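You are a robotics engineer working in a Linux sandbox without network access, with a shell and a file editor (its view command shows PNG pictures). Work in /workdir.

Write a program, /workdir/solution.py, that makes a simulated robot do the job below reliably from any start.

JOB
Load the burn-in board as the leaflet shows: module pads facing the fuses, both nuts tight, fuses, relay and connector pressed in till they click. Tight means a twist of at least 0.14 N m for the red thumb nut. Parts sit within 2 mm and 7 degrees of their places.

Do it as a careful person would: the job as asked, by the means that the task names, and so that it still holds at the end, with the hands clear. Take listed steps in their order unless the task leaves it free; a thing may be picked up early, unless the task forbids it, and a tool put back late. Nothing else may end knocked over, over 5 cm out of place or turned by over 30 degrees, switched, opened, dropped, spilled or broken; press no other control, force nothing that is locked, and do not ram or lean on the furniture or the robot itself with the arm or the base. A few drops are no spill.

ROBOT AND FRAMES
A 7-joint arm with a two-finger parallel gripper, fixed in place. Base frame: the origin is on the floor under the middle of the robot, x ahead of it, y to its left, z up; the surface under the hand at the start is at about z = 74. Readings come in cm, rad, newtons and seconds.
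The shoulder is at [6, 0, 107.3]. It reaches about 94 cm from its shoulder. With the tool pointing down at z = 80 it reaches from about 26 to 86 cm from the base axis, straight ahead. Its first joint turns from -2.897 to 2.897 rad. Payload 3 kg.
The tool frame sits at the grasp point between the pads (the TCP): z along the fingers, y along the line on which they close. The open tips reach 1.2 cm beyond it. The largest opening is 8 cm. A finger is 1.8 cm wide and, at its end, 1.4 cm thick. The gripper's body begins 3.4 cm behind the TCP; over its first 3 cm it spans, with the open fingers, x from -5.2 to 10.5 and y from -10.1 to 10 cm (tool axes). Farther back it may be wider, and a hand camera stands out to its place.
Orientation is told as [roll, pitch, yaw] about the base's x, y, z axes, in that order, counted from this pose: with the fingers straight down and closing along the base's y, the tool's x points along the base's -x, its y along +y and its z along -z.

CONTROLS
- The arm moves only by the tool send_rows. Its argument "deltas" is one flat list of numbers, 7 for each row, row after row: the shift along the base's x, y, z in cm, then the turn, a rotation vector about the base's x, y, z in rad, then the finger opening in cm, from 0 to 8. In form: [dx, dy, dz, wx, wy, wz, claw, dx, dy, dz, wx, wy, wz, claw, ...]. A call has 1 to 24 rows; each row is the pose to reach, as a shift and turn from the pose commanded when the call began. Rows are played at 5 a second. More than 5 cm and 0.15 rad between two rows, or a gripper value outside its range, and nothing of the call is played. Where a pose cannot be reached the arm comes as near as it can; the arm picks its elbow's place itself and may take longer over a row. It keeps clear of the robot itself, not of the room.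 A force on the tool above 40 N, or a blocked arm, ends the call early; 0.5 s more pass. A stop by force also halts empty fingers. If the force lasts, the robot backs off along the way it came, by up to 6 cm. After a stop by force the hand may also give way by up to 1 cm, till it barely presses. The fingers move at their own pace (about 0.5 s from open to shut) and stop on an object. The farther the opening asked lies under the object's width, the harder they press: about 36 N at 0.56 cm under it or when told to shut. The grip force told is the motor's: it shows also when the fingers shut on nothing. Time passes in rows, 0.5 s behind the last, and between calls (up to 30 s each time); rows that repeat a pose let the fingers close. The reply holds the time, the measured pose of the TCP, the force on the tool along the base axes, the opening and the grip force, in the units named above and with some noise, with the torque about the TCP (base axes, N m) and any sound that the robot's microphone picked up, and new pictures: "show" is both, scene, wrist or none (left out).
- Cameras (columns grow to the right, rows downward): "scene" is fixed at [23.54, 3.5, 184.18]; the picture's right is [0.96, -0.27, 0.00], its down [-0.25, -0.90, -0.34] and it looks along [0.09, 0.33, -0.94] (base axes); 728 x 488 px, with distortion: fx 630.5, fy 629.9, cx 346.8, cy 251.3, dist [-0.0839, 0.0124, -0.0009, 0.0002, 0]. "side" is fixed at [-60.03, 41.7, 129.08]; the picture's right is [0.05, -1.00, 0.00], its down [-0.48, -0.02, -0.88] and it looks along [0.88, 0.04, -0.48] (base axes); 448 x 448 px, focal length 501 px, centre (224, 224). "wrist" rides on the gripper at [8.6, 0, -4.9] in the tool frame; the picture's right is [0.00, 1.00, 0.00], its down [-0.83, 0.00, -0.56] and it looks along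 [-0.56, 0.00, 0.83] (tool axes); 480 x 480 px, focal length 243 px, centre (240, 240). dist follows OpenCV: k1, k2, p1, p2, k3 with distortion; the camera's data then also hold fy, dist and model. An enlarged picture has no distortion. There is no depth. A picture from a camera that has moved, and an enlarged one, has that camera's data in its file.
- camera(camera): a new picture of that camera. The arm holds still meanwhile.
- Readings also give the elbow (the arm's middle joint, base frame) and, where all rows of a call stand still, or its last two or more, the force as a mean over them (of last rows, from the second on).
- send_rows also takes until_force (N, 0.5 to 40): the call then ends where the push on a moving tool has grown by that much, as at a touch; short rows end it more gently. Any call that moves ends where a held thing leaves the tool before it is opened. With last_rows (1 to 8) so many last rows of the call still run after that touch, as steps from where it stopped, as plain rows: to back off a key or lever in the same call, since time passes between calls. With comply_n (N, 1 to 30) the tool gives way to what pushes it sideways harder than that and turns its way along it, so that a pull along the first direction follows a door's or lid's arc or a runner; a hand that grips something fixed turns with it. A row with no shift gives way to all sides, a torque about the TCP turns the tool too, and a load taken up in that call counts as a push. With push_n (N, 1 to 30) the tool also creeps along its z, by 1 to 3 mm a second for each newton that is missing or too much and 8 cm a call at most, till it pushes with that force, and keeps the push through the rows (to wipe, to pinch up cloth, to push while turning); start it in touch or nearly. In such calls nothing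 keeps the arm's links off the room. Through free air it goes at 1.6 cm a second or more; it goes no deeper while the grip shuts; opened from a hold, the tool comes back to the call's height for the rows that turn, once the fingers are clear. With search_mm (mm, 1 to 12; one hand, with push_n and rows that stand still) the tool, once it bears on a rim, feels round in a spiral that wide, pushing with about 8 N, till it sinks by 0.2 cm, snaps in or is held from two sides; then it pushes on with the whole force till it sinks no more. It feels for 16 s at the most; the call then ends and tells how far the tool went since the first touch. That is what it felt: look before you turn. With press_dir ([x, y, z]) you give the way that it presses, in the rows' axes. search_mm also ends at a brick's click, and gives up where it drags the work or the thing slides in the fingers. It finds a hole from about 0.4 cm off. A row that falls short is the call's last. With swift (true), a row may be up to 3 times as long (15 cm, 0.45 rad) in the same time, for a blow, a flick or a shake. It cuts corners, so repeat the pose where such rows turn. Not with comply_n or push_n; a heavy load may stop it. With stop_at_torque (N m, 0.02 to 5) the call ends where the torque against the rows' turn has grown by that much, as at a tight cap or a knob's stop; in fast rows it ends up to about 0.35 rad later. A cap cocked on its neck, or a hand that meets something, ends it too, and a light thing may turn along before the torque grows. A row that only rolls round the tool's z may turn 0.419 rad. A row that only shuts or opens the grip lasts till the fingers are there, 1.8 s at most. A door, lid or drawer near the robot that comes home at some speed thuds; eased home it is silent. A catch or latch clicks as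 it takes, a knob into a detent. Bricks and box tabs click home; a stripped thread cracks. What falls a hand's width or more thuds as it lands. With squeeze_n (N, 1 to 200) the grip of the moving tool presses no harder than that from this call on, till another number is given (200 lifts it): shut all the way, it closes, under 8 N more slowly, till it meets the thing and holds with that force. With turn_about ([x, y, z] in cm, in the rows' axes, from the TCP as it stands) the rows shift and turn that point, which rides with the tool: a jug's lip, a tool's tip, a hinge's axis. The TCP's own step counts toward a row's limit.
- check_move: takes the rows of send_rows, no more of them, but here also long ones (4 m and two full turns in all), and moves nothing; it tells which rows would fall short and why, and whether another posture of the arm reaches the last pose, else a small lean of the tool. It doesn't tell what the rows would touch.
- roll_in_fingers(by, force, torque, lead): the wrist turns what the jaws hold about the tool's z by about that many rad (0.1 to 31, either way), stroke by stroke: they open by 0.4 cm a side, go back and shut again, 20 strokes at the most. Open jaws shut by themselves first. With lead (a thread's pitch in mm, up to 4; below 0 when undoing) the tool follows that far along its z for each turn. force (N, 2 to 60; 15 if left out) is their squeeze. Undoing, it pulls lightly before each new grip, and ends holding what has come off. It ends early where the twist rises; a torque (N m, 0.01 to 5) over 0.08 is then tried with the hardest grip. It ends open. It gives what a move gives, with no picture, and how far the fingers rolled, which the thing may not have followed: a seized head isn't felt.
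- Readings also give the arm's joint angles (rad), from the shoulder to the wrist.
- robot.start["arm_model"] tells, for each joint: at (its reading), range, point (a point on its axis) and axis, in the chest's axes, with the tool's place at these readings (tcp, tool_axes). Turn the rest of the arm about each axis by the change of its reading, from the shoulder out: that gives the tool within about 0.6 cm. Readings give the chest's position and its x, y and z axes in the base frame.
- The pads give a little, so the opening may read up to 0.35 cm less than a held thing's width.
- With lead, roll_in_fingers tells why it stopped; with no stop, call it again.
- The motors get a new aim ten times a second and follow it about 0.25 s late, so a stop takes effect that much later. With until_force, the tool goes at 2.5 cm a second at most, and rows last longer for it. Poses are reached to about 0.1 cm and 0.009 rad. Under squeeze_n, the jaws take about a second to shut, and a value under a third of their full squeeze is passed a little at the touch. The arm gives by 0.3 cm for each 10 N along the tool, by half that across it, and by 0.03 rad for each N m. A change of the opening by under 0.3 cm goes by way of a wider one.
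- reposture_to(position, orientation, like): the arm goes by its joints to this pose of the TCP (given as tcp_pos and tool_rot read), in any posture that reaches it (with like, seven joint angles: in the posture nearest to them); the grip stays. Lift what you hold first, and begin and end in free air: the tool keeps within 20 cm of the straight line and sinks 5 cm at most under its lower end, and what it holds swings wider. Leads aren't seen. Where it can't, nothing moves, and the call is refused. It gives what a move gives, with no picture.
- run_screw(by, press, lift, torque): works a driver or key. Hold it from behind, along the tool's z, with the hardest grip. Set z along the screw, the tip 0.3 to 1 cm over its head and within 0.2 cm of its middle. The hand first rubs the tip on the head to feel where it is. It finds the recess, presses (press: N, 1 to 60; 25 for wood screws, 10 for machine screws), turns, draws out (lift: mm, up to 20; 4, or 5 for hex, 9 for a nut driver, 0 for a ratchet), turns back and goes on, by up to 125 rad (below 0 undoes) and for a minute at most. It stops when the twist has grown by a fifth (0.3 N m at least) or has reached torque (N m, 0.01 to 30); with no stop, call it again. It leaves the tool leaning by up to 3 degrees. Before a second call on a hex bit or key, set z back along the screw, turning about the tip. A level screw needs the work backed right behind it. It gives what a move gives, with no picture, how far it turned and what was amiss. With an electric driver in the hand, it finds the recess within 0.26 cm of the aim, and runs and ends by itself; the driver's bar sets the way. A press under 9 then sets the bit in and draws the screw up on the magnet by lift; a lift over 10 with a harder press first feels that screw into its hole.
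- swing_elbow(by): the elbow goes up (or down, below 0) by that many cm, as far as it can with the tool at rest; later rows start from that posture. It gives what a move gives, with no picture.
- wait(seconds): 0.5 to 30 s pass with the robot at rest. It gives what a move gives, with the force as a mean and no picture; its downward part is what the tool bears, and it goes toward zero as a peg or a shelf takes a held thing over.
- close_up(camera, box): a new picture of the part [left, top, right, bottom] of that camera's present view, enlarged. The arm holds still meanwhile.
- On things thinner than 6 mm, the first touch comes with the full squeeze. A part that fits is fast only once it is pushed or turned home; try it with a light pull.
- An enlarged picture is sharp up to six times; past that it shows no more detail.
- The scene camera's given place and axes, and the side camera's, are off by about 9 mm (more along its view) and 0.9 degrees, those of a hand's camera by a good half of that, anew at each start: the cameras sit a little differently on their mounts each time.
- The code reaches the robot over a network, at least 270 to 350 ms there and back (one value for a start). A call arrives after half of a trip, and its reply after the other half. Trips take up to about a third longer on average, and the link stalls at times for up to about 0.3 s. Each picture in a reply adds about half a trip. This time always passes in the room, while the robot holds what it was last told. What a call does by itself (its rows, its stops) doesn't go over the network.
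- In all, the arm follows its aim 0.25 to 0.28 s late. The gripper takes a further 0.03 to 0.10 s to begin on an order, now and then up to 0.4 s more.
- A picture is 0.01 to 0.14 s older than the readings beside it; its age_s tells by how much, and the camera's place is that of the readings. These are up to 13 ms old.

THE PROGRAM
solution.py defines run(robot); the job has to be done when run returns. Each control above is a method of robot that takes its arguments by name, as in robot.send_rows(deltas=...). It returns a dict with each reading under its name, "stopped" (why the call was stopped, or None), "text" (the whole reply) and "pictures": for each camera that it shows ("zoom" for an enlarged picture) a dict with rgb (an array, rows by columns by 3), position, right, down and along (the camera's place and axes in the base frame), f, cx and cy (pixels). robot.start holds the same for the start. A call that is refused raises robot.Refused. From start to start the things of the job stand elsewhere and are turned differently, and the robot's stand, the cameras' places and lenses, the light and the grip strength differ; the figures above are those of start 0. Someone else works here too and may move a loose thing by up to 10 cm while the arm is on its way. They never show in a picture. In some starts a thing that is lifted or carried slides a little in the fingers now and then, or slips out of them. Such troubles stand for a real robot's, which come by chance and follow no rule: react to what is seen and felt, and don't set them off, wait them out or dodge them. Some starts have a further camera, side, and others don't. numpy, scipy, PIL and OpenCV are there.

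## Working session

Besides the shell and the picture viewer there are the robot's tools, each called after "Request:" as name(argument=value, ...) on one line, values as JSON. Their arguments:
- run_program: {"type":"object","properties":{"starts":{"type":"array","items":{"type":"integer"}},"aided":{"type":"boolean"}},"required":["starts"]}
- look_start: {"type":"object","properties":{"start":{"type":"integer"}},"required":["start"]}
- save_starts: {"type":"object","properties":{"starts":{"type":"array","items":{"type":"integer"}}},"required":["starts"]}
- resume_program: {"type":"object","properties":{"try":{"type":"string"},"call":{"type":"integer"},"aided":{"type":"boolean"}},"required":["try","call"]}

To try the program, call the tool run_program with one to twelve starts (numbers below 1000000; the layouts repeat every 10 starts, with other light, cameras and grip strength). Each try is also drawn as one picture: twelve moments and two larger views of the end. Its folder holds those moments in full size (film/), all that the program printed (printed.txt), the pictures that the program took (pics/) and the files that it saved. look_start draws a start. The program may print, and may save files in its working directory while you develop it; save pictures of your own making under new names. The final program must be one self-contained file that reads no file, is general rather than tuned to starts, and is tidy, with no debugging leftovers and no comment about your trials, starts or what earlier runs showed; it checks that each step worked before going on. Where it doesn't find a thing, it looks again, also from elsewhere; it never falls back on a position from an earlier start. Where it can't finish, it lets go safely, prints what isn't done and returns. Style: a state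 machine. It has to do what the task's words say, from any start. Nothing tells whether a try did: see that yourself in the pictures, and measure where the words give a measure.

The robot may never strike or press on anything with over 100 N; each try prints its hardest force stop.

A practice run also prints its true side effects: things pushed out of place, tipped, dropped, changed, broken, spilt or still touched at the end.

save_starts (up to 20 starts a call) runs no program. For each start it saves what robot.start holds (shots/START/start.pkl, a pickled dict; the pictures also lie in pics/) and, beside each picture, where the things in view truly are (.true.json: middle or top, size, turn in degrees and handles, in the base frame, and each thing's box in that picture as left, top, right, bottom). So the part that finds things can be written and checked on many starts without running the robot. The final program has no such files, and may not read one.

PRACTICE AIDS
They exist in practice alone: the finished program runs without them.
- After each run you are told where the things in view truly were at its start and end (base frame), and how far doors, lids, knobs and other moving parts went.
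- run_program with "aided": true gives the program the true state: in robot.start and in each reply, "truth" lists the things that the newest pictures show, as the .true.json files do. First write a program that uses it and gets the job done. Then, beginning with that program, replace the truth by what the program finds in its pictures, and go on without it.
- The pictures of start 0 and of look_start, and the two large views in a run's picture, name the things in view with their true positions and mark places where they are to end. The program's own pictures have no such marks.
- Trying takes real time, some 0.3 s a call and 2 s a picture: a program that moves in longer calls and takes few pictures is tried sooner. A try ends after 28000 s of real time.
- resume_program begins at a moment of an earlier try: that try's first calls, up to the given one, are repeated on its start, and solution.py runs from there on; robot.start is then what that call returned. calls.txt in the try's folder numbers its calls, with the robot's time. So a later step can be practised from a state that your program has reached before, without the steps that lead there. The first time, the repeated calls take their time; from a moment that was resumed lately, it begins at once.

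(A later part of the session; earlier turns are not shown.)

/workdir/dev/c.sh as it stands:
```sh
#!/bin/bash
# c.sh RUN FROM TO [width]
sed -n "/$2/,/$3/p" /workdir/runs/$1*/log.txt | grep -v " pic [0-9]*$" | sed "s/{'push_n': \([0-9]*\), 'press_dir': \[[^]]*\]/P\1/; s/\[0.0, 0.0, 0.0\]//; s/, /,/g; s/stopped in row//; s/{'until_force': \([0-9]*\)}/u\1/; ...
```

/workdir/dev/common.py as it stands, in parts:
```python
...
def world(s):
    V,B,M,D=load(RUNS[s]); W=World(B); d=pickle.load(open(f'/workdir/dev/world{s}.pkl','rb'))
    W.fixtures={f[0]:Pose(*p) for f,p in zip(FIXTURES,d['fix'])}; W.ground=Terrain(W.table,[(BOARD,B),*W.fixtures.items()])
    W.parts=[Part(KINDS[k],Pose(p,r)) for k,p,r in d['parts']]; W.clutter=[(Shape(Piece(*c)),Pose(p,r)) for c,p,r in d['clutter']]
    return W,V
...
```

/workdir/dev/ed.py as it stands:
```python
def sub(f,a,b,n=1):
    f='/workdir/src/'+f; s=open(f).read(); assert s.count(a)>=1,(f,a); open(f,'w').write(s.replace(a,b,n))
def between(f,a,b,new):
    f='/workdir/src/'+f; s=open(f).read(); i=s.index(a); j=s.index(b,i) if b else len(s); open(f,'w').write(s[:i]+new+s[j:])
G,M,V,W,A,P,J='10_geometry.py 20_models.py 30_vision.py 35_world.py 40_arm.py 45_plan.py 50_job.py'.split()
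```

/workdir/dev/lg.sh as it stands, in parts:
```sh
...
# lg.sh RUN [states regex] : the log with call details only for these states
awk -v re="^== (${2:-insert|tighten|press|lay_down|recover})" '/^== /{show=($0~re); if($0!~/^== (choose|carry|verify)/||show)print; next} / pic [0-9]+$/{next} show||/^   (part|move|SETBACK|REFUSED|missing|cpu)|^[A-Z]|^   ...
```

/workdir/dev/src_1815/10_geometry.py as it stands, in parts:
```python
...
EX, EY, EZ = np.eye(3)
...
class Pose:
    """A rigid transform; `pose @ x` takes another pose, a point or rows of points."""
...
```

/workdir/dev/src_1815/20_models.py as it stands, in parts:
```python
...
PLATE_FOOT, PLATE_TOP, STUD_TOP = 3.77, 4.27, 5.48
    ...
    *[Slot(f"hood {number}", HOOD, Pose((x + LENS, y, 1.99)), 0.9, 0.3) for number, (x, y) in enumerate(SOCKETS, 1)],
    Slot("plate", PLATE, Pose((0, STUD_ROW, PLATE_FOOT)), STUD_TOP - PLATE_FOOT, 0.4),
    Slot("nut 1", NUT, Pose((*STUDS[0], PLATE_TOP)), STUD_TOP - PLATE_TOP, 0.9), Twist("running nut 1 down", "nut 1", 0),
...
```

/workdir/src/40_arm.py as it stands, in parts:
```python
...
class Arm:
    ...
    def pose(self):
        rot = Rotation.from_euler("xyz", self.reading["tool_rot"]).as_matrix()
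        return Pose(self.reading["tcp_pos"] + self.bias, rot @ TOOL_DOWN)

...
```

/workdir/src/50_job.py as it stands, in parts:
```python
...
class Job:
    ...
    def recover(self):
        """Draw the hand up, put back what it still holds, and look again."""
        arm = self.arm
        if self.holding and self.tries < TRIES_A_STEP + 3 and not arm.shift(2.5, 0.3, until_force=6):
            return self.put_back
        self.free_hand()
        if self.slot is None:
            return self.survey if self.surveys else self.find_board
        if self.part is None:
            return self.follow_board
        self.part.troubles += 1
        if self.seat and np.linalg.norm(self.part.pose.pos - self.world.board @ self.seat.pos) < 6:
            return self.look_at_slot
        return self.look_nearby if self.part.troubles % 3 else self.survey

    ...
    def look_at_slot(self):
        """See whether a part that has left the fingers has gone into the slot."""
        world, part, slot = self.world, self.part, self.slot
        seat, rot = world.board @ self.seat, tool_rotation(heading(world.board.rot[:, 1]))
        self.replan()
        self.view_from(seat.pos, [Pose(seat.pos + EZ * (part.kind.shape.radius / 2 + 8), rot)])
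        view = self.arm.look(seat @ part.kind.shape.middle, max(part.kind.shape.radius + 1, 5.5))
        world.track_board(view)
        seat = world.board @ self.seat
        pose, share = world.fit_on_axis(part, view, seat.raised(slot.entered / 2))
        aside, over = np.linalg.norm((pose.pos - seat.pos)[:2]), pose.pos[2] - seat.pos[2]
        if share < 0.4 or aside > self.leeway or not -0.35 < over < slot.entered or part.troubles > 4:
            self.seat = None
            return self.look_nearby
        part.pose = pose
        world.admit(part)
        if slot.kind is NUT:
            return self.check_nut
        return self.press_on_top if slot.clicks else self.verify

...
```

Request:
run_program(starts=[130,131,132,133,134,135,136,137,628,139])

```text
start 130: the program ran to its end; ended at 1723 s after 968 calls; force stops 0; side effects: none; picture: runs/050_start130/film.png
truly, at the start (base frame, cm): camera module middle [-0.7, 50.8, 75.3], turned -158.0 degrees; lens hood middle [20.2, 34.3, 74.9], turned -172.0 degrees; camera module middle [25.2, 73.0, 75.3], turned 90.0 degrees; lens hood middle [26.8, 29.6, 74.9], turned 61.0 degrees; camera module middle [23.3, 62.5, 75.8], turned -45.0 degrees; lens hood middle [4.3, 57.1, 75.4], turned 162.0 degrees; camera module middle [15.9, 77.6, 75.3], turned 144.0 degrees; lens hood middle [11.6, 37.1, 74.9], turned 1.0 degrees; camera module middle [4.3, 47.3, 75.3], turned 174.0 degrees; lens hood middle [-5.2, 57.4, 74.9], turned -19.0 degrees; camera module middle [13.0, 55.0, 75.8], turned -174.0 degrees; lens hood middle [29.1, 24.3, 74.9], turned -103.0 degrees; hold-down plate middle [56.6, 27.2, 76.5], turned -45.0 degrees; red thumb nut middle [40.2, 51.3, 74.7], turned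 122.0 degrees; red thumb nut middle [44.5, 13.0, 75.2], turned -146.0 degrees; purple blade fuse middle [57.7, 12.9, 74.8], turned -38.0 degrees
truly, at the end (base frame, cm): camera module middle [30.9, 51.7, 77.0], turned -45.0 degrees; lens hood middle [31.2, 51.5, 78.3], turned -176.0 degrees; camera module middle [27.3, 47.9, 77.0], turned -45.0 degrees; lens hood middle [27.5, 47.6, 78.3], turned 88.0 degrees; camera module middle [35.3, 47.3, 77.0], turned -45.0 degrees; lens hood middle [36.3, 39.0, 78.4], turned 157.0 degrees; camera module middle [31.7, 43.6, 77.0], turned -45.0 degrees; lens hood middle [35.5, 47.1, 78.4], turned -28.0 degrees; camera module middle [36.0, 39.3, 77.0], turned -45.0 degrees; lens hood middle [31.9, 43.4, 78.4], turned -20.0 degrees; camera module middle [39.7, 42.9, 77.0], turned -45.0 degrees; lens hood middle [40.0, 42.6, 78.4], turned -72.0 degrees; hold-down plate middle [33.8, 45.0, 80.3], turned 135.0 degrees; red thumb nut middle [26.1, 52.7, 80.4], turned 9.0 degrees; red thumb nut middle [41.4, 37.5, 80.5], turned 151.0 degrees; purple blade fuse middle [20.9, 46.1, 76.6], turned -45.0 degrees
real 2074 sim 1722.5 calls 968 pics 248 done 24

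start 131: the program ran to its end; ended at 1538 s after 864 calls; force stops 0; side effects: none; picture: runs/050_start131/film.png
truly, at the start (base frame, cm): camera module middle [65.8, 45.2, 75.3], turned -92.0 degrees; lens hood middle [50.6, 50.6, 74.9], turned 160.0 degrees; camera module middle [36.8, 28.9, 75.8], turned -109.0 degrees; lens hood middle [34.7, 20.9, 74.9], turned -111.0 degrees; camera module middle [30.7, 32.5, 75.3], turned -165.0 degrees; lens hood middle [38.7, 49.8, 74.9], turned -163.0 degrees; camera module middle [44.2, 48.3, 75.3], turned 150.0 degrees; lens hood middle [65.2, 32.3, 74.9], turned -97.0 degrees; camera module middle [60.5, 45.6, 75.3], turned 104.0 degrees; lens hood middle [29.2, 13.0, 74.9], turned -179.0 degrees; camera module middle [46.2, 40.4, 75.8], turned 163.0 degrees; lens hood middle [34.1, 16.9, 74.9], turned -146.0 degrees; hold-down plate middle [58.2, -28.0, 76.5], turned -48.0 degrees; red thumb nut middle [33.3, 4.9, 74.7], turned -13.0 degrees; red thumb nut middle [38.9, -37.2, 74.7], turned 27.0 degrees; purple blade fuse middle [44.6, -36.9, 74.3], turned -94.0 degrees
truly, at the end (base frame, cm): camera module middle [53.4, 14.4, 77.0], turned -91.0 degrees; lens hood middle [48.4, 14.1, 78.3], turned -171.0 degrees; camera module middle [48.2, 2.0, 77.0], turned -91.0 degrees; lens hood middle [53.3, 1.7, 78.4], turned -109.0 degrees; camera module middle [48.3, 8.3, 77.0], turned -91.0 degrees; lens hood middle [48.3, 8.0, 78.3], turned 167.0 degrees; camera module middle [48.3, 14.4, 77.0], turned -91.0 degrees; lens hood middle [53.4, 14.0, 78.3], turned 112.0 degrees; camera module middle [53.4, 8.3, 77.0], turned -91.0 degrees; lens hood middle [48.2, 1.6, 78.3], turned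 150.0 degrees; camera module middle [53.3, 2.0, 77.0], turned -90.0 degrees; lens hood middle [53.4, 7.9, 78.3], turned -177.0 degrees; hold-down plate middle [50.8, 7.8, 80.3], turned 89.0 degrees; red thumb nut middle [50.9, 18.7, 80.4], turned -138.0 degrees; red thumb nut middle [50.7, -2.9, 80.4], turned -175.0 degrees; purple blade fuse middle [42.5, 17.8, 76.6], turned -91.0 degrees
real 1983 sim 1538.0 calls 864 pics 198 done 24

start 132: the program ran to its end; ended at 1507 s after 903 calls; force stops 0; side effects: none; picture: runs/050_start132/film.png
truly, at the start (base frame, cm): camera module middle [-1.3, 67.1, 75.3], turned -78.0 degrees; lens hood middle [4.9, 45.0, 74.9], turned 165.0 degrees; camera module middle [20.2, 82.0, 75.3], turned -113.0 degrees; lens hood middle [20.5, 36.4, 74.9], turned 5.0 degrees; camera module middle [18.1, 55.7, 75.8], turned -21.0 degrees; lens hood middle [0.1, 50.4, 74.9], turned 50.0 degrees; camera module middle [-8.1, 62.8, 75.3], turned 44.0 degrees; lens hood middle [17.6, 38.8, 74.9], turned -157.0 degrees; camera module middle [14.1, 51.8, 75.8], turned -121.0 degrees; lens hood middle [3.4, 71.6, 74.9], turned 89.0 degrees; camera module middle [23.9, 75.1, 75.3], turned 152.0 degrees; lens hood middle [8.9, 41.4, 74.9], turned -117.0 degrees; hold-down plate middle [56.6, 27.2, 76.5], turned -45.0 degrees; red thumb nut middle [31.3, 21.2, 74.7], turned 110.0 degrees; red thumb nut middle [49.3, 7.4, 75.2], turned 87.0 degrees; purple blade fuse middle [41.3, 15.6, 74.8], turned -21.0 degrees
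truly, at the end (base frame, cm): camera module middle [31.8, 43.7, 77.0], turned -45.0 degrees; lens hood middle [36.6, 39.1, 78.3], turned 78.0 degrees; camera module middle [36.3, 39.3, 77.0], turned -45.0 degrees; lens hood middle [35.8, 47.1, 78.3], turned -26.0 degrees; camera module middle [31.2, 51.7, 77.0], turned -45.0 degrees; lens hood middle [31.5, 51.4, 78.3], turned -10.0 degrees; camera module middle [27.5, 48.0, 77.0], turned -45.0 degrees; lens hood middle [40.2, 42.7, 78.3], turned -157.0 degrees; camera module middle [39.9, 42.9, 77.0], turned -45.0 degrees; lens hood middle [32.0, 43.4, 78.3], turned 29.0 degrees; camera module middle [35.6, 47.3, 77.0], turned -45.0 degrees; lens hood middle [27.7, 47.7, 78.3], turned -87.0 degrees; hold-down plate middle [34.0, 45.3, 80.3], turned 135.0 degrees; red thumb nut middle [41.6, 37.6, 80.4], turned 122.0 degrees; red thumb nut middle [26.4, 52.9, 80.4], turned -28.0 degrees; purple blade fuse middle [21.1, 46.3, 76.6], turned -45.0 degrees
real 1954 sim 1506.4 calls 903 pics 182 done 24

start 133: the program ran to its end; ended at 1345 s after 799 calls; force stops 0; side effects: none; picture: runs/050_start133/film.png
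truly, at the start (base frame, cm): camera module middle [78.7, 5.9, 75.3], turned 63.0 degrees; lens hood middle [59.1, -4.5, 75.4], turned -13.0 degrees; camera module middle [63.6, -8.8, 75.8], turned 86.0 degrees; lens hood middle [52.1, -0.2, 74.9], turned -16.0 degrees; camera module middle [72.1, 13.1, 75.3], turned 140.0 degrees; lens hood middle [58.6, 9.4, 74.9], turned -86.0 degrees; camera module middle [45.0, -6.1, 75.3], turned 144.0 degrees; lens hood middle [81.5, -1.5, 74.9], turned 3.0 degrees; camera module middle [86.4, -11.5, 75.3], turned -85.0 degrees; lens hood middle [39.0, -11.7, 74.9], turned 65.0 degrees; camera module middle [41.9, -15.3, 75.3], turned -132.0 degrees; lens hood middle [68.4, -24.1, 74.7], turned -37.0 degrees; hold-down plate middle [25.9, -58.6, 76.0], turned -31.0 degrees; red thumb nut middle [38.5, -50.4, 75.2], turned -144.0 degrees; red thumb nut middle [34.2, -23.5, 74.7], turned -89.0 degrees; purple blade fuse middle [36.5, -19.6, 74.3], turned -37.0 degrees
truly, at the end (base frame, cm): camera module middle [55.1, -20.4, 77.0], turned -136.0 degrees; lens hood middle [49.7, -32.9, 78.3], turned -12.0 degrees; camera module middle [54.3, -28.4, 77.0], turned -135.0 degrees; lens hood middle [54.8, -20.7, 78.3], turned 12.0 degrees; camera module middle [49.9, -32.7, 77.0], turned -136.0 degrees; lens hood middle [50.4, -24.9, 78.3], turned -113.0 degrees; camera module middle [50.7, -24.7, 77.0], turned -136.0 degrees; lens hood middle [58.6, -24.3, 78.3], turned 3.0 degrees; camera module middle [46.3, -29.1, 77.0], turned -136.0 degrees; lens hood middle [53.9, -28.6, 78.3], turned 34.0 degrees; camera module middle [58.8, -24.1, 77.0], turned -136.0 degrees; lens hood middle [46.0, -29.3, 78.3], turned -102.0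 degrees; hold-down plate middle [52.2, -26.9, 80.3], turned 45.0 degrees; red thumb nut middle [59.9, -19.3, 80.4], turned 101.0 degrees; red thumb nut middle [44.5, -34.4, 80.4], turned -12.0 degrees; purple blade fuse middle [53.3, -13.9, 76.6], turned -136.0 degrees
real 1791 sim 1345.1 calls 799 pics 155 done 24

start 134: the program ran to its end; ended at 1539 s after 910 calls; force stops 0; side effects: none; picture: runs/050_start134/film.png
truly, at the start (base frame, cm): camera module middle [46.4, 41.2, 75.8], turned 87.0 degrees; lens hood middle [34.6, 22.6, 74.9], turned -172.0 degrees; camera module middle [37.2, 32.5, 75.8], turned 74.0 degrees; lens hood middle [45.8, 53.4, 74.9], turned -140.0 degrees; camera module middle [34.0, 17.8, 75.3], turned 95.0 degrees; lens hood middle [43.4, 46.7, 75.4], turned -166.0 degrees; camera module middle [31.5, 43.2, 75.3], turned 74.0 degrees; lens hood middle [32.0, 38.3, 74.9], turned 116.0 degrees; camera module middle [66.4, 48.3, 75.3], turned -152.0 degrees; lens hood middle [40.1, 42.2, 75.4], turned -117.0 degrees; camera module middle [64.2, 41.7, 75.3], turned -146.0 degrees; lens hood middle [33.9, 7.1, 74.9], turned -74.0 degrees; hold-down plate middle [60.5, -17.1, 76.1], turned -165.0 degrees; red thumb nut middle [49.9, -36.2, 74.7], turned 105.0 degrees; red thumb nut middle [32.0, 2.4, 74.7], turned -179.0 degrees; purple blade fuse middle [45.2, -25.1, 74.8], turned 35.0 degrees
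truly, at the end (base frame, cm): camera module middle [53.2, 6.8, 77.0], turned -91.0 degrees; lens hood middle [48.1, 19.0, 78.4], turned -143.0 degrees; camera module middle [48.2, 19.3, 77.0], turned -91.0 degrees; lens hood middle [48.1, 12.7, 78.4], turned -141.0 degrees; camera module middle [53.3, 13.0, 77.0], turned -91.0 degrees; lens hood middle [53.4, 18.8, 78.3], turned 43.0 degrees; camera module middle [48.1, 6.9, 77.0], turned -91.0 degrees; lens hood middle [53.1, 6.5, 78.3], turned -64.0 degrees; camera module middle [53.4, 19.2, 77.0], turned -91.0 degrees; lens hood middle [53.2, 12.7, 78.3], turned -117.0 degrees; camera module middle [48.1, 13.1, 77.0], turned -91.0 degrees; lens hood middle [48.1, 6.5, 78.4], turned -75.0 degrees; hold-down plate middle [50.7, 12.6, 80.3], turned -91.0 degrees; red thumb nut middle [50.5, 1.9, 80.5], turned 29.0 degrees; red thumb nut middle [50.9, 23.5, 80.4], turned 35.0 degrees; purple blade fuse middle [42.5, 22.7, 76.6], turned -91.0 degrees
real 1918 sim 1538.7 calls 910 pics 174 done 24

start 135: the program ran to its end; ended at 1528 s after 904 calls; force stops 0; side effects: none; picture: runs/050_start135/film.png
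truly, at the start (base frame, cm): camera module middle [16.2, 51.7, 75.3], turned -6.0 degrees; lens hood middle [33.4, 73.0, 74.9], turned -131.0 degrees; camera module middle [-4.4, 72.0, 75.3], turned -96.0 degrees; lens hood middle [6.2, 71.8, 75.4], turned 149.0 degrees; camera module middle [25.5, 74.5, 75.8], turned -45.0 degrees; lens hood middle [24.5, 47.5, 74.9], turned 80.0 degrees; camera module middle [1.1, 81.7, 75.3], turned 1.0 degrees; lens hood middle [21.5, 43.3, 74.9], turned 15.0 degrees; camera module middle [-1.4, 63.4, 75.3], turned 33.0 degrees; lens hood middle [6.9, 59.5, 74.9], turned 105.0 degrees; camera module middle [28.5, 84.0, 75.3], turned 19.0 degrees; lens hood middle [12.6, 72.8, 75.4], turned 134.0 degrees; hold-down plate middle [66.3, 33.2, 76.5], turned 111.0 degrees; red thumb nut middle [62.8, 15.5, 74.7], turned -103.0 degrees; red thumb nut middle [47.3, 23.7, 75.2], turned -78.0 degrees; purple blade fuse middle [46.7, 17.7, 74.3], turned 149.0 degrees
truly, at the end (base frame, cm): camera module middle [43.5, 53.3, 77.0], turned -45.0 degrees; lens hood middle [31.2, 58.0, 78.3], turned -102.0 degrees; camera module middle [34.6, 62.1, 77.0], turned -45.0 degrees; lens hood middle [34.9, 61.8, 78.3], turned 145.0 degrees; camera module middle [30.9, 58.3, 77.0], turned -45.0 degrees; lens hood middle [39.3, 57.4, 78.4], turned 79.0 degrees; camera module middle [35.3, 53.9, 77.0], turned -45.0 degrees; lens hood middle [43.7, 53.0, 78.4], turned -15.0 degrees; camera module middle [39.0, 57.7, 77.0], turned -45.0 degrees; lens hood middle [35.6, 53.6, 78.4], turned 135.0 degrees; camera module middle [39.7, 49.6, 77.0], turned -45.0 degrees; lens hood middle [39.9, 49.3, 78.4], turned 108.0 degrees; hold-down plate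 middle [37.5, 55.5, 80.3], turned 135.0 degrees; red thumb nut middle [29.8, 63.2, 80.4], turned 81.0 degrees; red thumb nut middle [45.1, 47.9, 80.5], turned 144.0 degrees; purple blade fuse middle [24.5, 56.6, 76.6], turned -45.0 degrees
real 1886 sim 1528.1 calls 904 pics 175 done 24

start 136: the program ran to its end; ended at 1469 s after 832 calls; force stops 0; side effects: none; picture: runs/050_start136/film.png
truly, at the start (base frame, cm): camera module middle [60.7, 49.3, 75.8], turned -90.0 degrees; lens hood middle [63.0, 54.8, 74.9], turned 51.0 degrees; camera module middle [51.1, 47.4, 75.8], turned 155.0 degrees; lens hood middle [69.4, 54.8, 74.9], turned 60.0 degrees; camera module middle [39.2, 28.2, 75.3], turned -75.0 degrees; lens hood middle [41.9, 47.3, 75.4], turned -93.0 degrees; camera module middle [68.8, 47.5, 75.3], turned 59.0 degrees; lens hood middle [60.3, 43.2, 75.4], turned 5.0 degrees; camera module middle [52.4, 58.3, 75.3], turned 119.0 degrees; lens hood middle [36.2, 20.2, 74.9], turned -51.0 degrees; camera module middle [65.0, 16.2, 75.3], turned 103.0 degrees; lens hood middle [39.4, 23.9, 74.9], turned -5.0 degrees; hold-down plate middle [50.9, -31.6, 76.2], turned -2.0 degrees; red thumb nut middle [40.5, 5.8, 74.7], turned 70.0 degrees; red thumb nut middle [41.6, -17.2, 75.2], turned 87.0 degrees; purple blade fuse middle [53.8, -19.3, 74.8], turned -128.0 degrees
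truly, at the end (base frame, cm): camera module middle [53.3, 24.6, 77.0], turned -90.0 degrees; camera module middle [58.3, 12.2, 77.0], turned -90.0 degrees; lens hood middle [53.2, 11.9, 78.3], turned 34.0 degrees; camera module middle [58.5, 24.5, 77.0], turned -90.0 degrees; lens hood middle [58.5, 24.1, 78.3], turned 28.0 degrees; camera module middle [53.3, 18.3, 77.0], turned -90.0 degrees; camera module middle [58.5, 18.4, 77.0], turned -90.0 degrees; lens hood middle [58.5, 18.1, 78.3], turned -50.0 degrees; camera module middle [53.2, 12.2, 77.0], turned -90.0 degrees; lens hood middle [53.3, 17.9, 78.3], turned -1.0 degrees; hold-down plate middle [55.9, 18.0, 80.3], turned 90.0 degrees; red thumb nut middle [55.7, 7.2, 80.4], turned 136.0 degrees; red thumb nut middle [55.8, 28.8, 80.4], turned 1.0 degrees; purple blade fuse middle [47.4, 27.9, 76.6], turned -90.0 degrees; orange blade fuse middle [47.4, 23.9, 76.6], turned -90.0 degrees; red blade fuse middle [47.4, 19.9, 76.7], turned -91.0 degrees
real 1955 sim 1469.2 calls 832 pics 170 done 24

start 137: the program ran to its end; ended at 1178 s after 686 calls; force stops 0; side effects: none; picture: runs/050_start137/film.png
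truly, at the start (base frame, cm): camera module middle [48.2, 58.6, 75.3], turned 136.0 degrees; lens hood middle [38.8, 59.0, 74.9], turned 58.0 degrees; camera module middle [35.4, 49.6, 75.3], turned -123.0 degrees; lens hood middle [35.1, 33.8, 74.9], turned 116.0 degrees; camera module middle [34.8, 17.6, 75.3], turned 84.0 degrees; lens hood middle [65.9, 44.8, 74.9], turned -175.0 degrees; camera module middle [44.7, 39.3, 75.8], turned -180.0 degrees; lens hood middle [37.7, 23.2, 74.9], turned 167.0 degrees; camera module middle [55.4, 59.9, 75.3], turned -59.0 degrees; lens hood middle [41.2, 15.7, 74.9], turned -61.0 degrees; camera module middle [51.4, 36.8, 75.8], turned -5.0 degrees; lens hood middle [37.7, 9.6, 74.9], turned -57.0 degrees; hold-down plate middle [59.4, -16.7, 76.5], turned -87.0 degrees; red thumb nut middle [36.1, 3.1, 74.7], turned -66.0 degrees; red thumb nut middle [42.0, -25.5, 74.7], turned -40.0 degrees; purple blade fuse middle [53.1, 0.0, 74.8], turned -50.0 degrees
truly, at the end (base frame, cm): camera module middle [53.0, 12.2, 77.0], turned -91.0 degrees; lens hood middle [53.0, 11.9, 78.4], turned 28.0 degrees; camera module middle [58.2, 12.1, 77.0], turned -90.0 degrees; lens hood middle [58.2, 17.9, 78.3], turned 116.0 degrees; camera module middle [58.3, 24.6, 77.0], turned -90.0 degrees; camera module middle [53.2, 24.6, 77.0], turned -91.0 degrees; lens hood middle [53.2, 24.3, 78.3], turned -163.0 degrees; camera module middle [53.1, 18.4, 77.0], turned -90.0 degrees; lens hood middle [58.3, 24.3, 78.3], turned 29.0 degrees; camera module middle [58.3, 18.3, 77.0], turned -90.0 degrees; lens hood middle [53.1, 18.0, 78.3], turned -28.0 degrees; hold-down plate middle [55.7, 18.0, 80.3], turned 89.0 degrees; red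 thumb nut middle [55.6, 7.2, 80.4], turned -4.0 degrees; red thumb nut middle [55.8, 28.8, 80.4], turned 155.0 degrees; purple blade fuse middle [47.4, 27.9, 76.6], turned -91.0 degrees; orange blade fuse middle [47.4, 23.9, 76.6], turned -91.0 degrees
real 1599 sim 1177.9 calls 686 pics 136 done 22

start 628: the program ran to its end; ended at 1519 s after 896 calls; force stops 0; side effects: none; picture: runs/050_start628/film.png
truly, at the start (base frame, cm): camera module middle [30.8, 72.3, 75.3], turned -130.0 degrees; lens hood middle [26.5, 61.2, 75.5], turned -153.0 degrees; camera module middle [13.8, 44.6, 75.8], turned -177.0 degrees; lens hood middle [30.1, 21.2, 74.9], turned -5.0 degrees; camera module middle [54.1, 38.1, 75.3], turned -46.0 degrees; lens hood middle [14.0, 33.2, 74.9], turned 34.0 degrees; camera module middle [8.2, 64.4, 75.3], turned 50.0 degrees; lens hood middle [14.9, 37.7, 74.9], turned 149.0 degrees; camera module middle [20.3, 71.1, 75.3], turned 28.0 degrees; lens hood middle [17.8, 35.9, 74.9], turned 65.0 degrees; camera module middle [21.7, 30.1, 75.3], turned -109.0 degrees; lens hood middle [7.2, 43.7, 74.9], turned -38.0 degrees; hold-down plate middle [71.5, 21.6, 76.0], turned 56.0 degrees; red thumb nut middle [54.4, 19.8, 75.2], turned -13.0 degrees; red thumb nut middle [43.5, 6.5, 74.7], turned -33.0 degrees; purple blade fuse middle [33.6, 17.2, 74.3], turned 73.0 degrees
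truly, at the end (base frame, cm): camera module middle [34.5, 40.8, 77.0], turned -46.0 degrees; lens hood middle [39.1, 36.2, 78.3], turned 145.0 degrees; camera module middle [38.2, 44.5, 77.0], turned -46.0 degrees; lens hood middle [43.5, 31.7, 78.3], turned -5.0 degrees; camera module middle [38.9, 36.4, 77.0], turned -46.0 degrees; lens hood middle [42.7, 39.7, 78.3], turned 33.0 degrees; camera module middle [42.5, 40.0, 77.0], turned -46.0 degrees; lens hood middle [34.8, 40.6, 78.3], turned 149.0 degrees; camera module middle [46.8, 35.6, 77.0], turned -46.0 degrees; lens hood middle [38.4, 44.3, 78.3], turned 6.0 degrees; camera module middle [43.2, 32.0, 77.0], turned -46.0 degrees; lens hood middle [47.0, 35.3, 78.3], turned -38.0 degrees; hold-down plate middle [41.0, 38.0, 80.3], turned 135.0 degrees; red thumb nut middle [48.5, 30.2, 80.4], turned 156.0 degrees; red thumb nut middle [33.4, 45.6, 80.4], turned -19.0 degrees; purple blade fuse middle [28.1, 39.0, 76.6], turned -46.0 degrees
real 1908 sim 1518.7 calls 896 pics 178 done 24

start 139: the program ran to its end; ended at 1682 s after 936 calls; force stops 0; side effects: none; picture: runs/050_start139/film.png
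truly, at the start (base frame, cm): camera module middle [60.3, 11.8, 75.8], turned -117.0 degrees; lens hood middle [63.5, 20.5, 74.9], turned 121.0 degrees; camera module middle [70.1, -1.6, 75.8], turned -135.0 degrees; lens hood middle [61.3, 23.1, 74.9], turned 23.0 degrees; camera module middle [70.9, 24.5, 75.3], turned 131.0 degrees; lens hood middle [88.8, -8.1, 74.9], turned 44.0 degrees; camera module middle [46.5, 12.9, 75.3], turned -177.0 degrees; lens hood middle [76.8, -4.9, 74.9], turned -75.0 degrees; camera module middle [37.5, -5.2, 75.3], turned -50.0 degrees; lens hood middle [79.6, 4.2, 74.9], turned 126.0 degrees; camera module middle [54.5, 18.5, 75.3], turned -54.0 degrees; lens hood middle [59.9, 3.6, 75.4], turned 131.0 degrees; hold-down plate middle [28.9, -46.1, 76.5], turned -126.0 degrees; red thumb nut middle [11.1, -32.5, 75.2], turned 132.0 degrees; red thumb nut middle [10.6, -43.3, 74.7], turned 119.0 degrees; purple blade fuse middle [24.1, -23.1, 74.8], turned -126.0 degrees
truly, at the end (base frame, cm): camera module middle [51.3, -9.6, 77.0], turned -135.0 degrees; lens hood middle [42.2, -18.5, 78.4], turned -120.0 degrees; camera module middle [46.9, -13.9, 77.0], turned -135.0 degrees; lens hood middle [51.0, -9.9, 78.4], turned 54.0 degrees; camera module middle [42.5, -18.3, 77.0], turned -136.0 degrees; lens hood middle [50.2, -17.8, 78.3], turned 13.0 degrees; camera module middle [54.9, -13.3, 77.0], turned -135.0 degrees; lens hood middle [45.9, -22.1, 78.3], turned -46.0 degrees; camera module middle [50.5, -17.6, 77.0], turned -135.0 degrees; lens hood middle [46.6, -14.2, 78.4], turned 66.0 degrees; camera module middle [46.1, -21.9, 77.0], turned -135.0 degrees; lens hood middle [54.6, -13.5, 78.3], turned 70.0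 degrees; hold-down plate middle [48.5, -16.0, 80.3], turned -135.0 degrees; red thumb nut middle [40.8, -23.6, 80.4], turned -133.0 degrees; red thumb nut middle [56.1, -8.5, 80.4], turned -60.0 degrees; purple blade fuse middle [49.5, -3.2, 76.6], turned -136.0 degrees
real 1962 sim 1681.5 calls 936 pics 172 done 24
```

```bash
cd /workdir; F='s/\[0.0, 0.0, 0.0\]//; s/, /,/g; s/stopped in row//; s/  */ /g'; for r in 130 131 132 133 134 135 136 137 628 139; do echo "## $r"; grep -E "^   > .*: |DROP |^== (suspect|nudge|press_on)" runs/050_start$r/log.txt | grep -v -E "in place|clicked home|N m$|slipped out" | sed "$F; s/ w[0-9]*$//" | cut -c1-90 | tr '\n' '|'; echo; done
```

```text
## 130
DROP low 0.56 blind False| > hood 1: the part does not sit well in the fingers|== suspect_slot @186 hood 1|DROP low 0.97 blind True| > hood 5: the fingers closed to 0.00 cm,not on the part| > hood 5: 3: the force on the tool changed by as much as was asked|== suspect_slot @354 hood 5|DROP low 1.09 blind True| > purple fuse: the fingers closed to 1.39 cm,not on the part|DROP at [ 1.1 -4.7 6.9]|== nudge @710 red fuse| > red fuse: no room to take the part|== nudge @719 red fuse| > red fuse: no room to take the part|== nudge @740 red fuse| > red fuse: the fingers came down on something|== nudge @754 red fuse| > red fuse: no room to take the part|== nudge @763 red fuse| > red fuse: no room to take the part|== nudge @785 red fuse| > red fuse: no room to take the part|DROP at [ 6.6 -7.4 5.4]|== nudge @866 red fuse| > red fuse: no room to take the part| > relay: the fingers came down on something|
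## 131
 > module 1: the part is not where it was seen|DROP at [-9.1 -6.1 6. ]|DROP at [-3.4 -4. 7.9]|== suspect_slot @328 hood 6|== suspect_slot @348 hood 6|DROP at [19.8 -3.8 8.5]|DROP low 0.65 blind True|== nudge @707 red fuse| > red fuse: no room to take the part|DROP low 1.28 blind True|
## 132
DROP low 0.84 blind True|DROP low 1.39 blind True| > hood 4: 3: the force on the tool changed by as much as was asked|== suspect_slot @295 hood 4| > hood 5: the fingers closed to 0.00 cm,not on the part|DROP at [10.8 2.8 9.8]|DROP at [ 9.5 -6.6 6.5]|DROP low 1.25 blind True| > relay: the fingers came down on something|== press_on_top @818 relay| > relay: the part does not sit in its place|
## 133
DROP low 1.25 blind True| > hood 1: the part does not go in|== suspect_slot @202 hood 1| > hood 2: the fingers closed to 0.04 cm,not on the part|DROP at [0. 0.2 7.5]|DROP low 0.31 blind False|DROP low 1.01 blind True|DROP low 0.82 blind True|
## 134
DROP low 0.42 blind True|DROP low 1.15 blind True| > hood 5: 3: the force on the tool changed by as much as was asked|== suspect_slot @331 hood 5|DROP at [10.8 2.7 9.7]| > nut 2: it is upside down and has to be turned over|DROP low 1.0 blind True|DROP low 0.52 blind True|
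## 135
DROP at [-4.8 -0.3 7.8]| > module 5: the part does not sit in its place|DROP at [ 34.8 -12.2 7.9]| > plate: the part does not go in|== suspect_slot @420 plate|DROP low 1.19 blind True|DROP low 0.97 blind False|DROP low 1.07 blind True|
## 136
DROP at [0.9 7.4 6.1]|DROP at [6.1 5.4 7.9]|DROP at [ 5.9 -2.3 9.6]| > purple fuse: the part does not sit well in the fingers|DROP low 1.32 blind False|DROP low 0.33 blind True|
## 137
DROP low 0.47 blind True| > module 5: the part is not where it was seen|DROP low 0.8 blind False|DROP low 0.59 blind True|DROP low 0.52 blind True|DROP at [ 7.4 -6.7 5.6]| > relay: no place to look from| > relay: no place to look from| > relay: no place to look from| > relay: no place to look from| > relay: no place to look from| > relay: no place to look from| > relay: no place to look from| > relay: no place to look from|
## 628
DROP low 0.59 blind True| > hood 5: the fingers closed to 0.03 cm,not on the part|DROP low 1.08 blind True| > hood 5: 3: the force on the tool changed by as much as was asked|== suspect_slot @404 hood 5|DROP low 0.93 blind True|DROP at [ 8.6 -14.8 6.7]|DROP at [11.2 -7. 5.7]|
## 139
 > module 4: the fingers closed to 0.01 cm,not on the part|DROP low 0.34 blind False|DROP low 0.72 blind False|DROP low 0.82 blind True|DROP low 1.34 blind True| > red fuse: the part does not sit well in the fingers|DROP at [ 9.2 -5.6 6.4]|
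```

```bash
cd /workdir; F='s/\[0.0, 0.0, 0.0\]//; s/, /,/g; s/stopped in row//; s/  */ /g'; sed -n '/DROP at . 7.4/,$p' runs/050_start137/log.txt | sed "$F" | cut -c1-150 | head -42;  dev/c.sh 050_start135 "== carry @39[0-9] plate" "== choose @4[3-9]" | cut -c1-170 | head -60
```

```text
DROP at [ 7.4 -6.7 5.6]
 678 t1158 r10 [-26.54,6.94,2.61] yaw -0.9 -> [3.69,-5.65,5.89] F [-0.0,-0.3,0.2] w 0.0 
 SETBACK the part has slipped out of the fingers
 part [30.01,-12.66,0.68] tilt 0.0 share 0.9 board 0.9 [ 0.01 -0.08]
 > relay: the part has slipped out of the fingers
== recover @678 relay w1585
 679 t1160 r6 [0.0,0.0,4.0] {'until_force': 10} -> [3.57,-5.7,9.92] F [0.3,-0.1,0.0] w 0.0 Q [1.2,0.2,-0.8,2.6,0.3,0.4,0.2] 
== look_at_slot @679 relay w1587
 SETBACK no place to look from
 > relay: no place to look from
== recover @679 relay w1587
 680 t1163 r6 [0.0,0.0,4.0] {'until_force': 10} -> [3.62,-5.7,13.97] F [-0.0,0.4,-0.4] w 0.0 Q [1.2,-0.0,-0.8,2.6,-0.0,0.5,0.4] 
== look_at_slot @680 relay w1589
 SETBACK no place to look from
 > relay: no place to look from
== recover @680 relay w1589
 681 t1166 r6 [0.0,0.0,4.0] {'until_force': 10} -> [3.53,-5.66,17.95] F [-0.2,-0.4,-0.4] w 0.0 Q [1.2,-0.2,-0.9,2.6,-0.2,0.7,0.5] 
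== look_at_slot @681 relay w1590
 SETBACK no place to look from
 > relay: no place to look from
== recover @681 relay w1590
 682 t1168 r6 [0.0,0.0,4.0] {'until_force': 10} -> [3.52,-5.71,21.95] F [0.5,-0.4,0.3] w 0.0 Q [1.2,-0.3,-0.8,2.5,-0.3,0.8,0.6] 
== look_at_slot @682 relay w1592
 SETBACK no place to look from
 > relay: no place to look from
== recover @682 relay w1592
 683 t1170 r6 [0.0,0.0,4.0] {'until_force': 10} -> [3.58,-5.73,25.94] F [0.5,0.1,0.2] w 0.0 Q [1.1,-0.4,-0.8,2.5,-0.3,0.9,0.6] 
== look_at_slot @683 relay w1594
 SETBACK no place to look from
 > relay: no place to look from
== recover @683 relay w1594
 684 t1173 r6 [0.0,0.0,4.0] {'until_force': 10} -> [3.52,-5.65,29.93] F [-0.4,-0.7,-0.8] w 0.0 
== look_at_slot @684 relay w1595
 SETBACK no place to look from
 > relay: no place to look from
== recover @684 relay w1595
 685 t1175 r6 [0.0,0.0,4.0] {'until_force': 10} -> [3.52,-5.73,33.98] F [-0.2,-0.4,-0.4] w 0.0 
== look_at_slot @685 relay w1597
 SETBACK no place to look from
 > relay: no place to look from
== recover @685 relay w1597
 686 t1178 r6 [0.0,0.0,4.0] {'until_force': 10} -> [3.47,-5.77,37.94] F [-0.1,-0.2,-0.2] w 0.0 
```

```bash
cd /workdir/dev; export PYTHONPATH=$PYTHONPATH:.; cat > e4.py <<'E'
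from ed import *
sub(J,"[Pose(seat.pos + EZ * (part.kind.shape.radius / 2 + 8), rot)])","[Pose(seat.pos + EZ * (part.kind.shape.radius / 2 + up), rot) for up in (8, 10, 13)])")
sub(J," or not -0.35 < over < slot.entered or part.troubles > 4:"," or not -0.35 < over < slot.entered:")
sub(J,"if self.seat and np.linalg.norm(self.part.pose.pos - self.world.board @ self.seat.pos) < 6:","if self.seat and self.part.troubles < 5 and np.linalg.norm(self.part.pose.pos - self.world.board @ self.seat.pos) < 6:")
E
python3 e4.py; cd ..; grep -n "plate" runs/050_start135/log.txt | grep "==" | cut -c1-50 | head -30 | tr '\n' '|'; echo;  dev/c.sh 050_start135 "== pick .* plate" "== suspect" | cut -c1-190 | tail -32
```

```text
603:== inspect @392 plate w734|610:== pick @396 plate w740|618:== carry @403 plate w749|623:== insert @406 plate w757|633:== recover @413 plate w799|635:== put_back @414 plate w803|642:== suspect_slot @420 plate w812|643:== look_at_slot @420 plate w812|646:== look_nearby @422 plate w815|650:== choose @425 plate w818|651:== inspect @425 plate w818|658:== pick @429 plate w823|666:== carry @436 plate w829|671:== insert @439 plate w835|677:== verify @444 plate w845|681:== choose @445 plate w846|
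== inspect @882 connector w1852
 883 t1493 r11 [-4.87,-2.78,4.75] -> [-12.32,-18.08,11.3] F [0.3,0.1,-0.5] w 7.97 
 885 t1495 r3 [6.06,3.5,-4.97] -> [-6.39,-14.53,6.43] F [0.5,-0.4,-0.6] w 7.97 
 part [-6.29,-14.49,-0.12] tilt 0.0 share 0.96 
 move carry cost 0.0 lean [0,0] area 2.13 tool [-6.29,-14.49,0.83] [9.2,-5.6,2.3]
== pick @886 connector w1857
 887 t1497 r2 [0.04,0.01,-1.73] -> [-6.34,-14.59,4.74] F [-1.1,0.9,0.5] w 3.66 
 888 t1498 r2 [0.02,0.03,-1.52] -> [-6.25,-14.43,3.29] F [-0.2,0.6,0.7] w 3.66 
 889 t1500 r5 [0.0,0.0,-2.16] u4 -> [-6.23,-14.53,1.04] F [0.1,-0.4,0.9] w 3.66 
 890 t1502 r2 [0.0,0.0,-0.26] u3 -> [-6.27,-14.47,0.81] F [0.0,0.4,0.0] w 3.66 
 891 t1503 r1 {'squeeze_n': 200} -> [-6.27,-14.47,0.81] F [-0.0,0.2,0.1] w 2.92 
 892 t1504 r3 [0.0,0.0,2.0] -> [-6.24,-14.51,2.75] F [0.7,-0.1,-0.3] w 2.92 
== carry @892 connector w1862
 893 t1509 r20 [15.49,8.86,3.37] yaw -2.1 -> [9.16,-5.61,6.18] F [1.0,0.1,-0.2] w 2.92 
 894 t1511 r4 [0.0,0.0,-1.5] u5 -> [9.2,-5.54,4.65] F [-0.3,0.4,-0.1] w 2.92 
 part [9.24,-5.51,3.72] tilt 0.5 share 0.8 [-0.01 -0.01 -0.02] [ 0. 0.005 -0. ] board 0.64 [0.22 0.03]
== insert @895 connector w1868
 896 t1513 r3 [-0.03,-0.1,-1.24] u5 -> err [-0.01,-0.01,1.12] F [-0.1,0.4,0.2] w 2.92 
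 897 t1515 r7 [0.0,0.0,-1.32] u5 -> err [-0.01,-0.09,0.05] F [-1.6,0.1,0.2] w 2.92 7: TOUCH {'heard': 'snap'}
== press @897 connector w1873
 898 t1517 r5 P1} -> err [-0.01,-0.09,0.05] F [-3.1,0.8,1.1] w 2.92 
 899 t1519 r1 -> [9.19,-5.73,2.31] F [-0.0,0.1,-0.0] w 3.62 
 900 t1521 r5 [0.0,0.0,5.5] -> [9.33,-5.75,7.71] F [0.4,0.1,-0.5] w 3.62 
== verify @900 connector w1881
 part [9.17,-5.6,1.35] tilt 0.0 share 0.74 board 0.74 [ 0.23 -0.03]
 > connector: clicked home
== choose @901 connector w1882
== finish @901 w1882
 902 t1522 r1 -> [9.33,-5.71,7.71] F [-0.1,-0.0,-0.0] w 4.33 
 903 t1525 r6 [0.0,0.0,4.0] u10 -> [9.35,-5.78,11.78] F [-0.1,-0.2,-0.2] w 4.33 
 904 t1528 r4 [0.0,0.0,6.0] u10 -> [9.19,-5.72,17.87] F [-0.1,-0.4,-0.1] w 4.33 
 > real 1886 sim 1528.1 calls 904 pics 175 done 24
```

```bash
cd /workdir; sed -n '603,681p' runs/050_start135/log.txt | grep -v " pic [0-9]*$" | sed "s/{'push_n': \([0-9]*\), 'press_dir': \[[^]]*\]/P\1/; s/\[0.0, 0.0, 0.0\]//; s/, /,/g; s/stopped in row//; s/{'until_force': \([0-9]*\)}/u\1/; s/  */ /g" | grep -v -E "^ (39[0-9]|40[0-2]|41[5-9]|42[0-9]|43[0-5]) " | cut -c1-200; grep -h -A9 "== insert.*plate" runs/04[5-7]*/log.txt runs/050*/log.txt | grep -c "search_mm"; grep -h "== insert.*plate" runs/04[5-7]*/log.txt runs/050*/log.txt | wc -l
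```

```text
== inspect @392 plate w734
 part [36.42,7.32,1.05] tilt 0.3 share 0.99 
 move carry cost 0.08 lean [0,0] area 0.96 tool [36.42,7.32,2.1] [0.0,2.8,5.89]
== pick @396 plate w740
 403 t657 wait {'seconds': 0.5} -> [36.29,7.46,4.01] F [0.1,0.2,-2.6] w 1.39 
== carry @403 plate w749
 404 t660 r13 [-36.39,-4.66,6.51] yaw 0.4 -> [0.08,2.94,10.35] F [-0.8,0.6,-2.4] w 1.39 
 405 t662 r4 [0.0,0.0,-1.5] u5 -> [-0.01,2.79,8.95] F [-0.2,-0.5,-1.7] w 1.39 
 part [0.04,2.74,8.0] tilt 0.2 share 0.59 [0.03 0.01 0. ] [-0.001 -0.003 -0.001] board 0.8 [0.01 0.05]
== insert @406 plate w757
 407 t664 r3 [-0.07,0.08,-1.13] u5 -> err [-0.07,0.01,2.02] F [-0.6,-0.1,-2.2] w 1.39 
 408 t666 r1 [0.05,-0.0,-0.01] -> err [0.05,0.03,2.06] F [-0.2,-0.6,-2.1] w 1.39 
 409 t666 r1 [-0.03,-0.02,-0.03] -> err [0.01,0.05,1.96] F [-0.4,-0.6,-2.3] w 1.39 
 410 t668 r1 [-0.01,-0.03,0.04] -> err [0.01,0.04,1.96] F [0.4,0.2,-2.4] w 1.39 
 411 t670 r11 [0.0,0.0,-2.16] u5 -> err [-0.03,0.03,0.52] F [-0.5,0.4,-2.6] w 1.37 11: TOUCH 
 412 t672 r5 P9} -> err [-0.03,0.03,0.51] F [0.2,-0.6,5.5] w 1.37 
 413 t679 r5 P9,'search_mm': 4} -> err [0.09,-0.16,0.54] F [-0.2,-1.3,5.4] w 1.37 5: it sank and bears again,or is held from two sides {'the tool went since the first touch': [-0.07,-0.22,0.01]}
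 SETBACK the part does not go in
 > plate: the part does not go in
== recover @413 plate w799
 414 t681 r9 [0.0,0.0,2.5] u6 -> [-0.08,2.72,8.82] F [-0.1,0.3,-3.5] w 1.37 
== put_back @414 plate w803
== suspect_slot @420 plate w812
== look_at_slot @420 plate w812
== look_nearby @422 plate w815
== choose @425 plate w818
== inspect @425 plate w818
 part [36.45,7.49,1.05] tilt 0.4 share 0.99 
 move carry cost 0.08 lean [0,0] area 0.96 tool [36.46,7.49,2.1] [-0.0,2.8,5.89]
== pick @429 plate w823
 436 t714 r3 [0.0,0.0,2.0] -> [36.5,7.33,4.06] F [0.1,0.4,-2.9] w 1.39 
== carry @436 plate w829
 437 t717 r13 [-36.52,-4.65,6.61] yaw 0.4 -> [-0.1,2.74,10.6] F [-0.0,0.8,-2.7] w 1.39 
 438 t719 r4 [0.0,0.0,-1.5] u5 -> [-0.11,2.78,9.14] F [0.5,-0.5,-1.6] w 1.39 
 part [-0.16,2.74,7.5] tilt 0.3 share 0.71 [-0.04 -0.01 0.55] [-0.001 0. -0.001] board 0.79 [ 0.1 -0.01]
== insert @439 plate w835
 440 t721 r2 [0.17,0.06,-0.63] u5 -> err [0.07,0.02,2.11] F [-0.2,0.1,-1.6] w 1.39 
 441 t722 r1 [-0.05,-0.02,-0.07] -> err [0.05,0.0,2.02] F [0.6,-0.5,-3.0] w 1.39 
 442 t726 r12 [0.0,0.0,-2.22] u5 -> err [-0.09,-0.05,0.1] F [-0.2,0.1,-1.6] w 1.39 12: TOUCH 
 443 t727 r1 -> [-0.05,2.75,6.61] F [-0.2,-0.0,-0.6] w 1.97 
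 444 t729 r5 [0.0,0.0,5.5] -> [0.09,2.73,12.21] F [-0.3,-0.6,0.2] w 1.97 
== verify @444 plate w845
 part [-0.08,2.78,4.84] tilt 0.0 share 0.91 board 0.85 [ 0.1 -0.04]
 > plate: in place
== choose @445 plate w846
1
30
```

```bash
cd /workdir/dev; export PYTHONPATH=$PYTHONPATH:.; python3 - <<'E'
from ed import *
sub(M,"STUD_TOP - PLATE_FOOT, 0.4)","STUD_TOP - PLATE_FOOT, 0.9)")
E
cd ..; F='s/\[0.0, 0.0, 0.0\]//; s/, /,/g; s/stopped in row//; s/  */ /g'; sed -n '/DROP at . 1.1/,/red fuse: clicked/p' runs/050_start130/log.txt | grep -E "DROP|SETBACK|^== (nudge|survey|inspect|swing)|move |^   part.*tilt.*share [0-9.]* $" | sed "$F" | cut -c1-130; echo; sed -n '/DROP low 0.65/,/red fuse: clicked/p' runs/050_start131/log.txt | grep -E "DROP|SETBACK|^== (nudge|survey|inspect|swing)|move |^   part.*tilt.*share [0-9.]* $" | sed "$F" | cut -c1-130; cat dev/t70.py
```

```text
DROP at [ 1.1 -4.7 6.9]
 SETBACK the part has slipped out of the fingers
== inspect @706 red fuse w1493
 part [5.91,-4.25,0.23] tilt 90.0 share 0.98 
== nudge @710 red fuse w1519
 SETBACK no room to take the part
== inspect @715 red fuse w1539
 part [5.92,-4.24,0.23] tilt 90.0 share 0.98 
== nudge @719 red fuse w1565
 SETBACK no room to take the part
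== survey @721 red fuse w1577
== inspect @736 red fuse w1598
 part [5.86,-4.22,0.23] tilt 90.0 share 0.96 
== nudge @740 red fuse w1632
 SETBACK the fingers came down on something
== inspect @749 red fuse w1654
 part [5.84,-4.23,0.23] tilt 90.0 share 0.96 
== nudge @754 red fuse w1685
 SETBACK no room to take the part
== inspect @759 red fuse w1698
 part [5.86,-4.24,0.23] tilt 90.0 share 0.99 
== nudge @763 red fuse w1727
 SETBACK no room to take the part
== survey @765 red fuse w1739
== inspect @781 red fuse w1759
 part [5.97,-4.84,0.08] tilt 76.3 share 0.88 
== nudge @785 red fuse w1787
 SETBACK no room to take the part
== inspect @790 relay w1800
 part [15.71,-12.95,1.04] tilt 1.1 share 0.76 
 move carry cost 0.02 lean [1,0] area 3.15 tool [15.71,-12.96,1.7] [3.6,-5.6,2.33]
DROP at [ 6.6 -7.4 5.4]
 SETBACK the part has slipped out of the fingers
== inspect @810 relay w1821
 part [-4.03,-16.86,-0.46] tilt 90.0 share 0.99 
 move lay_down cost 4.99 lean [54,30] area 1.18 tool [-4.61,-17.03,0.87] [48.59,-14.72,0.96]
== inspect @829 relay w1847
 part [48.0,-13.9,0.18] tilt 0.0 share 0.9 
 move carry cost 0.0 lean [0,0] area 3.15 tool [48.0,-13.9,0.84] [3.6,-5.6,2.33]
 SETBACK the part has slipped out of the fingers
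== survey @846 relay w1863
== inspect @862 red fuse w1882
 part [5.95,-4.81,0.02] tilt 74.6 share 0.96 
== nudge @866 red fuse w1907
 SETBACK no room to take the part
== inspect @871 relay w1923
 part [37.25,-12.95,-0.07] tilt 3.0 share 0.73 
 move carry cost 0.08 lean [3,0] area 3.54 tool [37.22,-12.96,0.64] [3.6,-5.6,2.37]
 SETBACK the fingers came down on something
== inspect @884 relay w1938
 part [37.58,-12.91,0.31] tilt 89.3 share 0.87 
 move lay_down cost 5.18 lean [45,36] area 0.13 tool [37.58,-12.24,1.2] [47.89,-12.93,0.47]
== inspect @902 relay w1964
 part [47.9,-13.9,-0.46] tilt 90.0 share 0.97 
 move lay_down cost 4.93 lean [54,30] area 1.18 tool [48.5,-13.91,0.87] [48.49,-14.8,0.96]
== inspect @921 relay w1999
 part [48.02,-13.89,0.17] tilt 0.0 share 0.81 
 move carry cost 0.0 lean [0,0] area 3.15 tool [48.02,-13.89,0.84] [3.6,-5.6,2.33]
== inspect @944 connector w2043
 part [48.43,-6.57,-0.12] tilt 0.0 share 0.99 
 move carry cost 0.0 lean [0,0] area 2.13 tool [48.43,-6.57,0.83] [9.2,-5.6,2.3]

DROP low 0.65 blind True
 SETBACK the part has slipped out of the fingers
== inspect @652 orange fuse w1569
 part [-5.83,-7.93,0.23] tilt 90.0 share 0.87 
 move lay_down cost 0.65 lean [0,0] area 0.48 tool [-5.83,-7.91,1.26] [47.98,-11.53,-0.16]
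== inspect @668 orange fuse w1594
 part [47.93,-11.44,-1.19] tilt 90.0 share 0.89 
 move swing_upright cost 0 lean [0,90] area 0.36 tool [47.11,-11.94,-0.16] [-5.8,-4.57,2.13]
== swing_upright @679 orange fuse w1607
== inspect @703 red fuse w1662
 part [16.09,-15.51,-1.31] tilt 90.1 share 1.0 
== nudge @707 red fuse w1692
 SETBACK no room to take the part
== inspect @712 red fuse w1709
 part [16.06,-15.54,-1.19] tilt 90.0 share 0.99 
 move lay_down cost 1.58 lean [18,18] area 0.26 tool [16.03,-15.77,0.06] [47.81,-11.6,0.06]
== inspect @729 red fuse w1727
 part [47.96,-11.47,-1.19] tilt 90.0 share 0.92 
 move swing_upright cost 0 lean [0,90] area 0.36 tool [47.13,-11.95,-0.16] [-1.8,-4.57,2.13]
== swing_upright @739 red fuse w1735
from st import *
# t70.py run:lo:hi ... -> last 4 (or n) pictures in each range
ims=[]
for a in sys.argv[1:]:
    run,lo,hi=a.split(':'); lo,hi=int(lo),int(hi)
    L=[(e,j,v) for e,j,v in pics(run) if lo<=e[1]<=hi]
    for e,j,v in L[:8]:
        im=np.clip(v.rgb,0,255).astype('u1').copy(); im=cv2.resize(im,(380,380),interpolation=cv2.INTER_AREA); cv2.putText(im,f"{run[-3:]} {e[1]} {e[3]}",(4,16),0,.55,(255,255,0),1); ims.append(im)
    ims+=[ims[0]*0]*(-len(ims)%4)
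cv2.imwrite('/workdir/pics/a.png',np.vstack([np.hstack(ims[i:i+4]) for i in range(0,len(ims),4)])[...,::-1])
```

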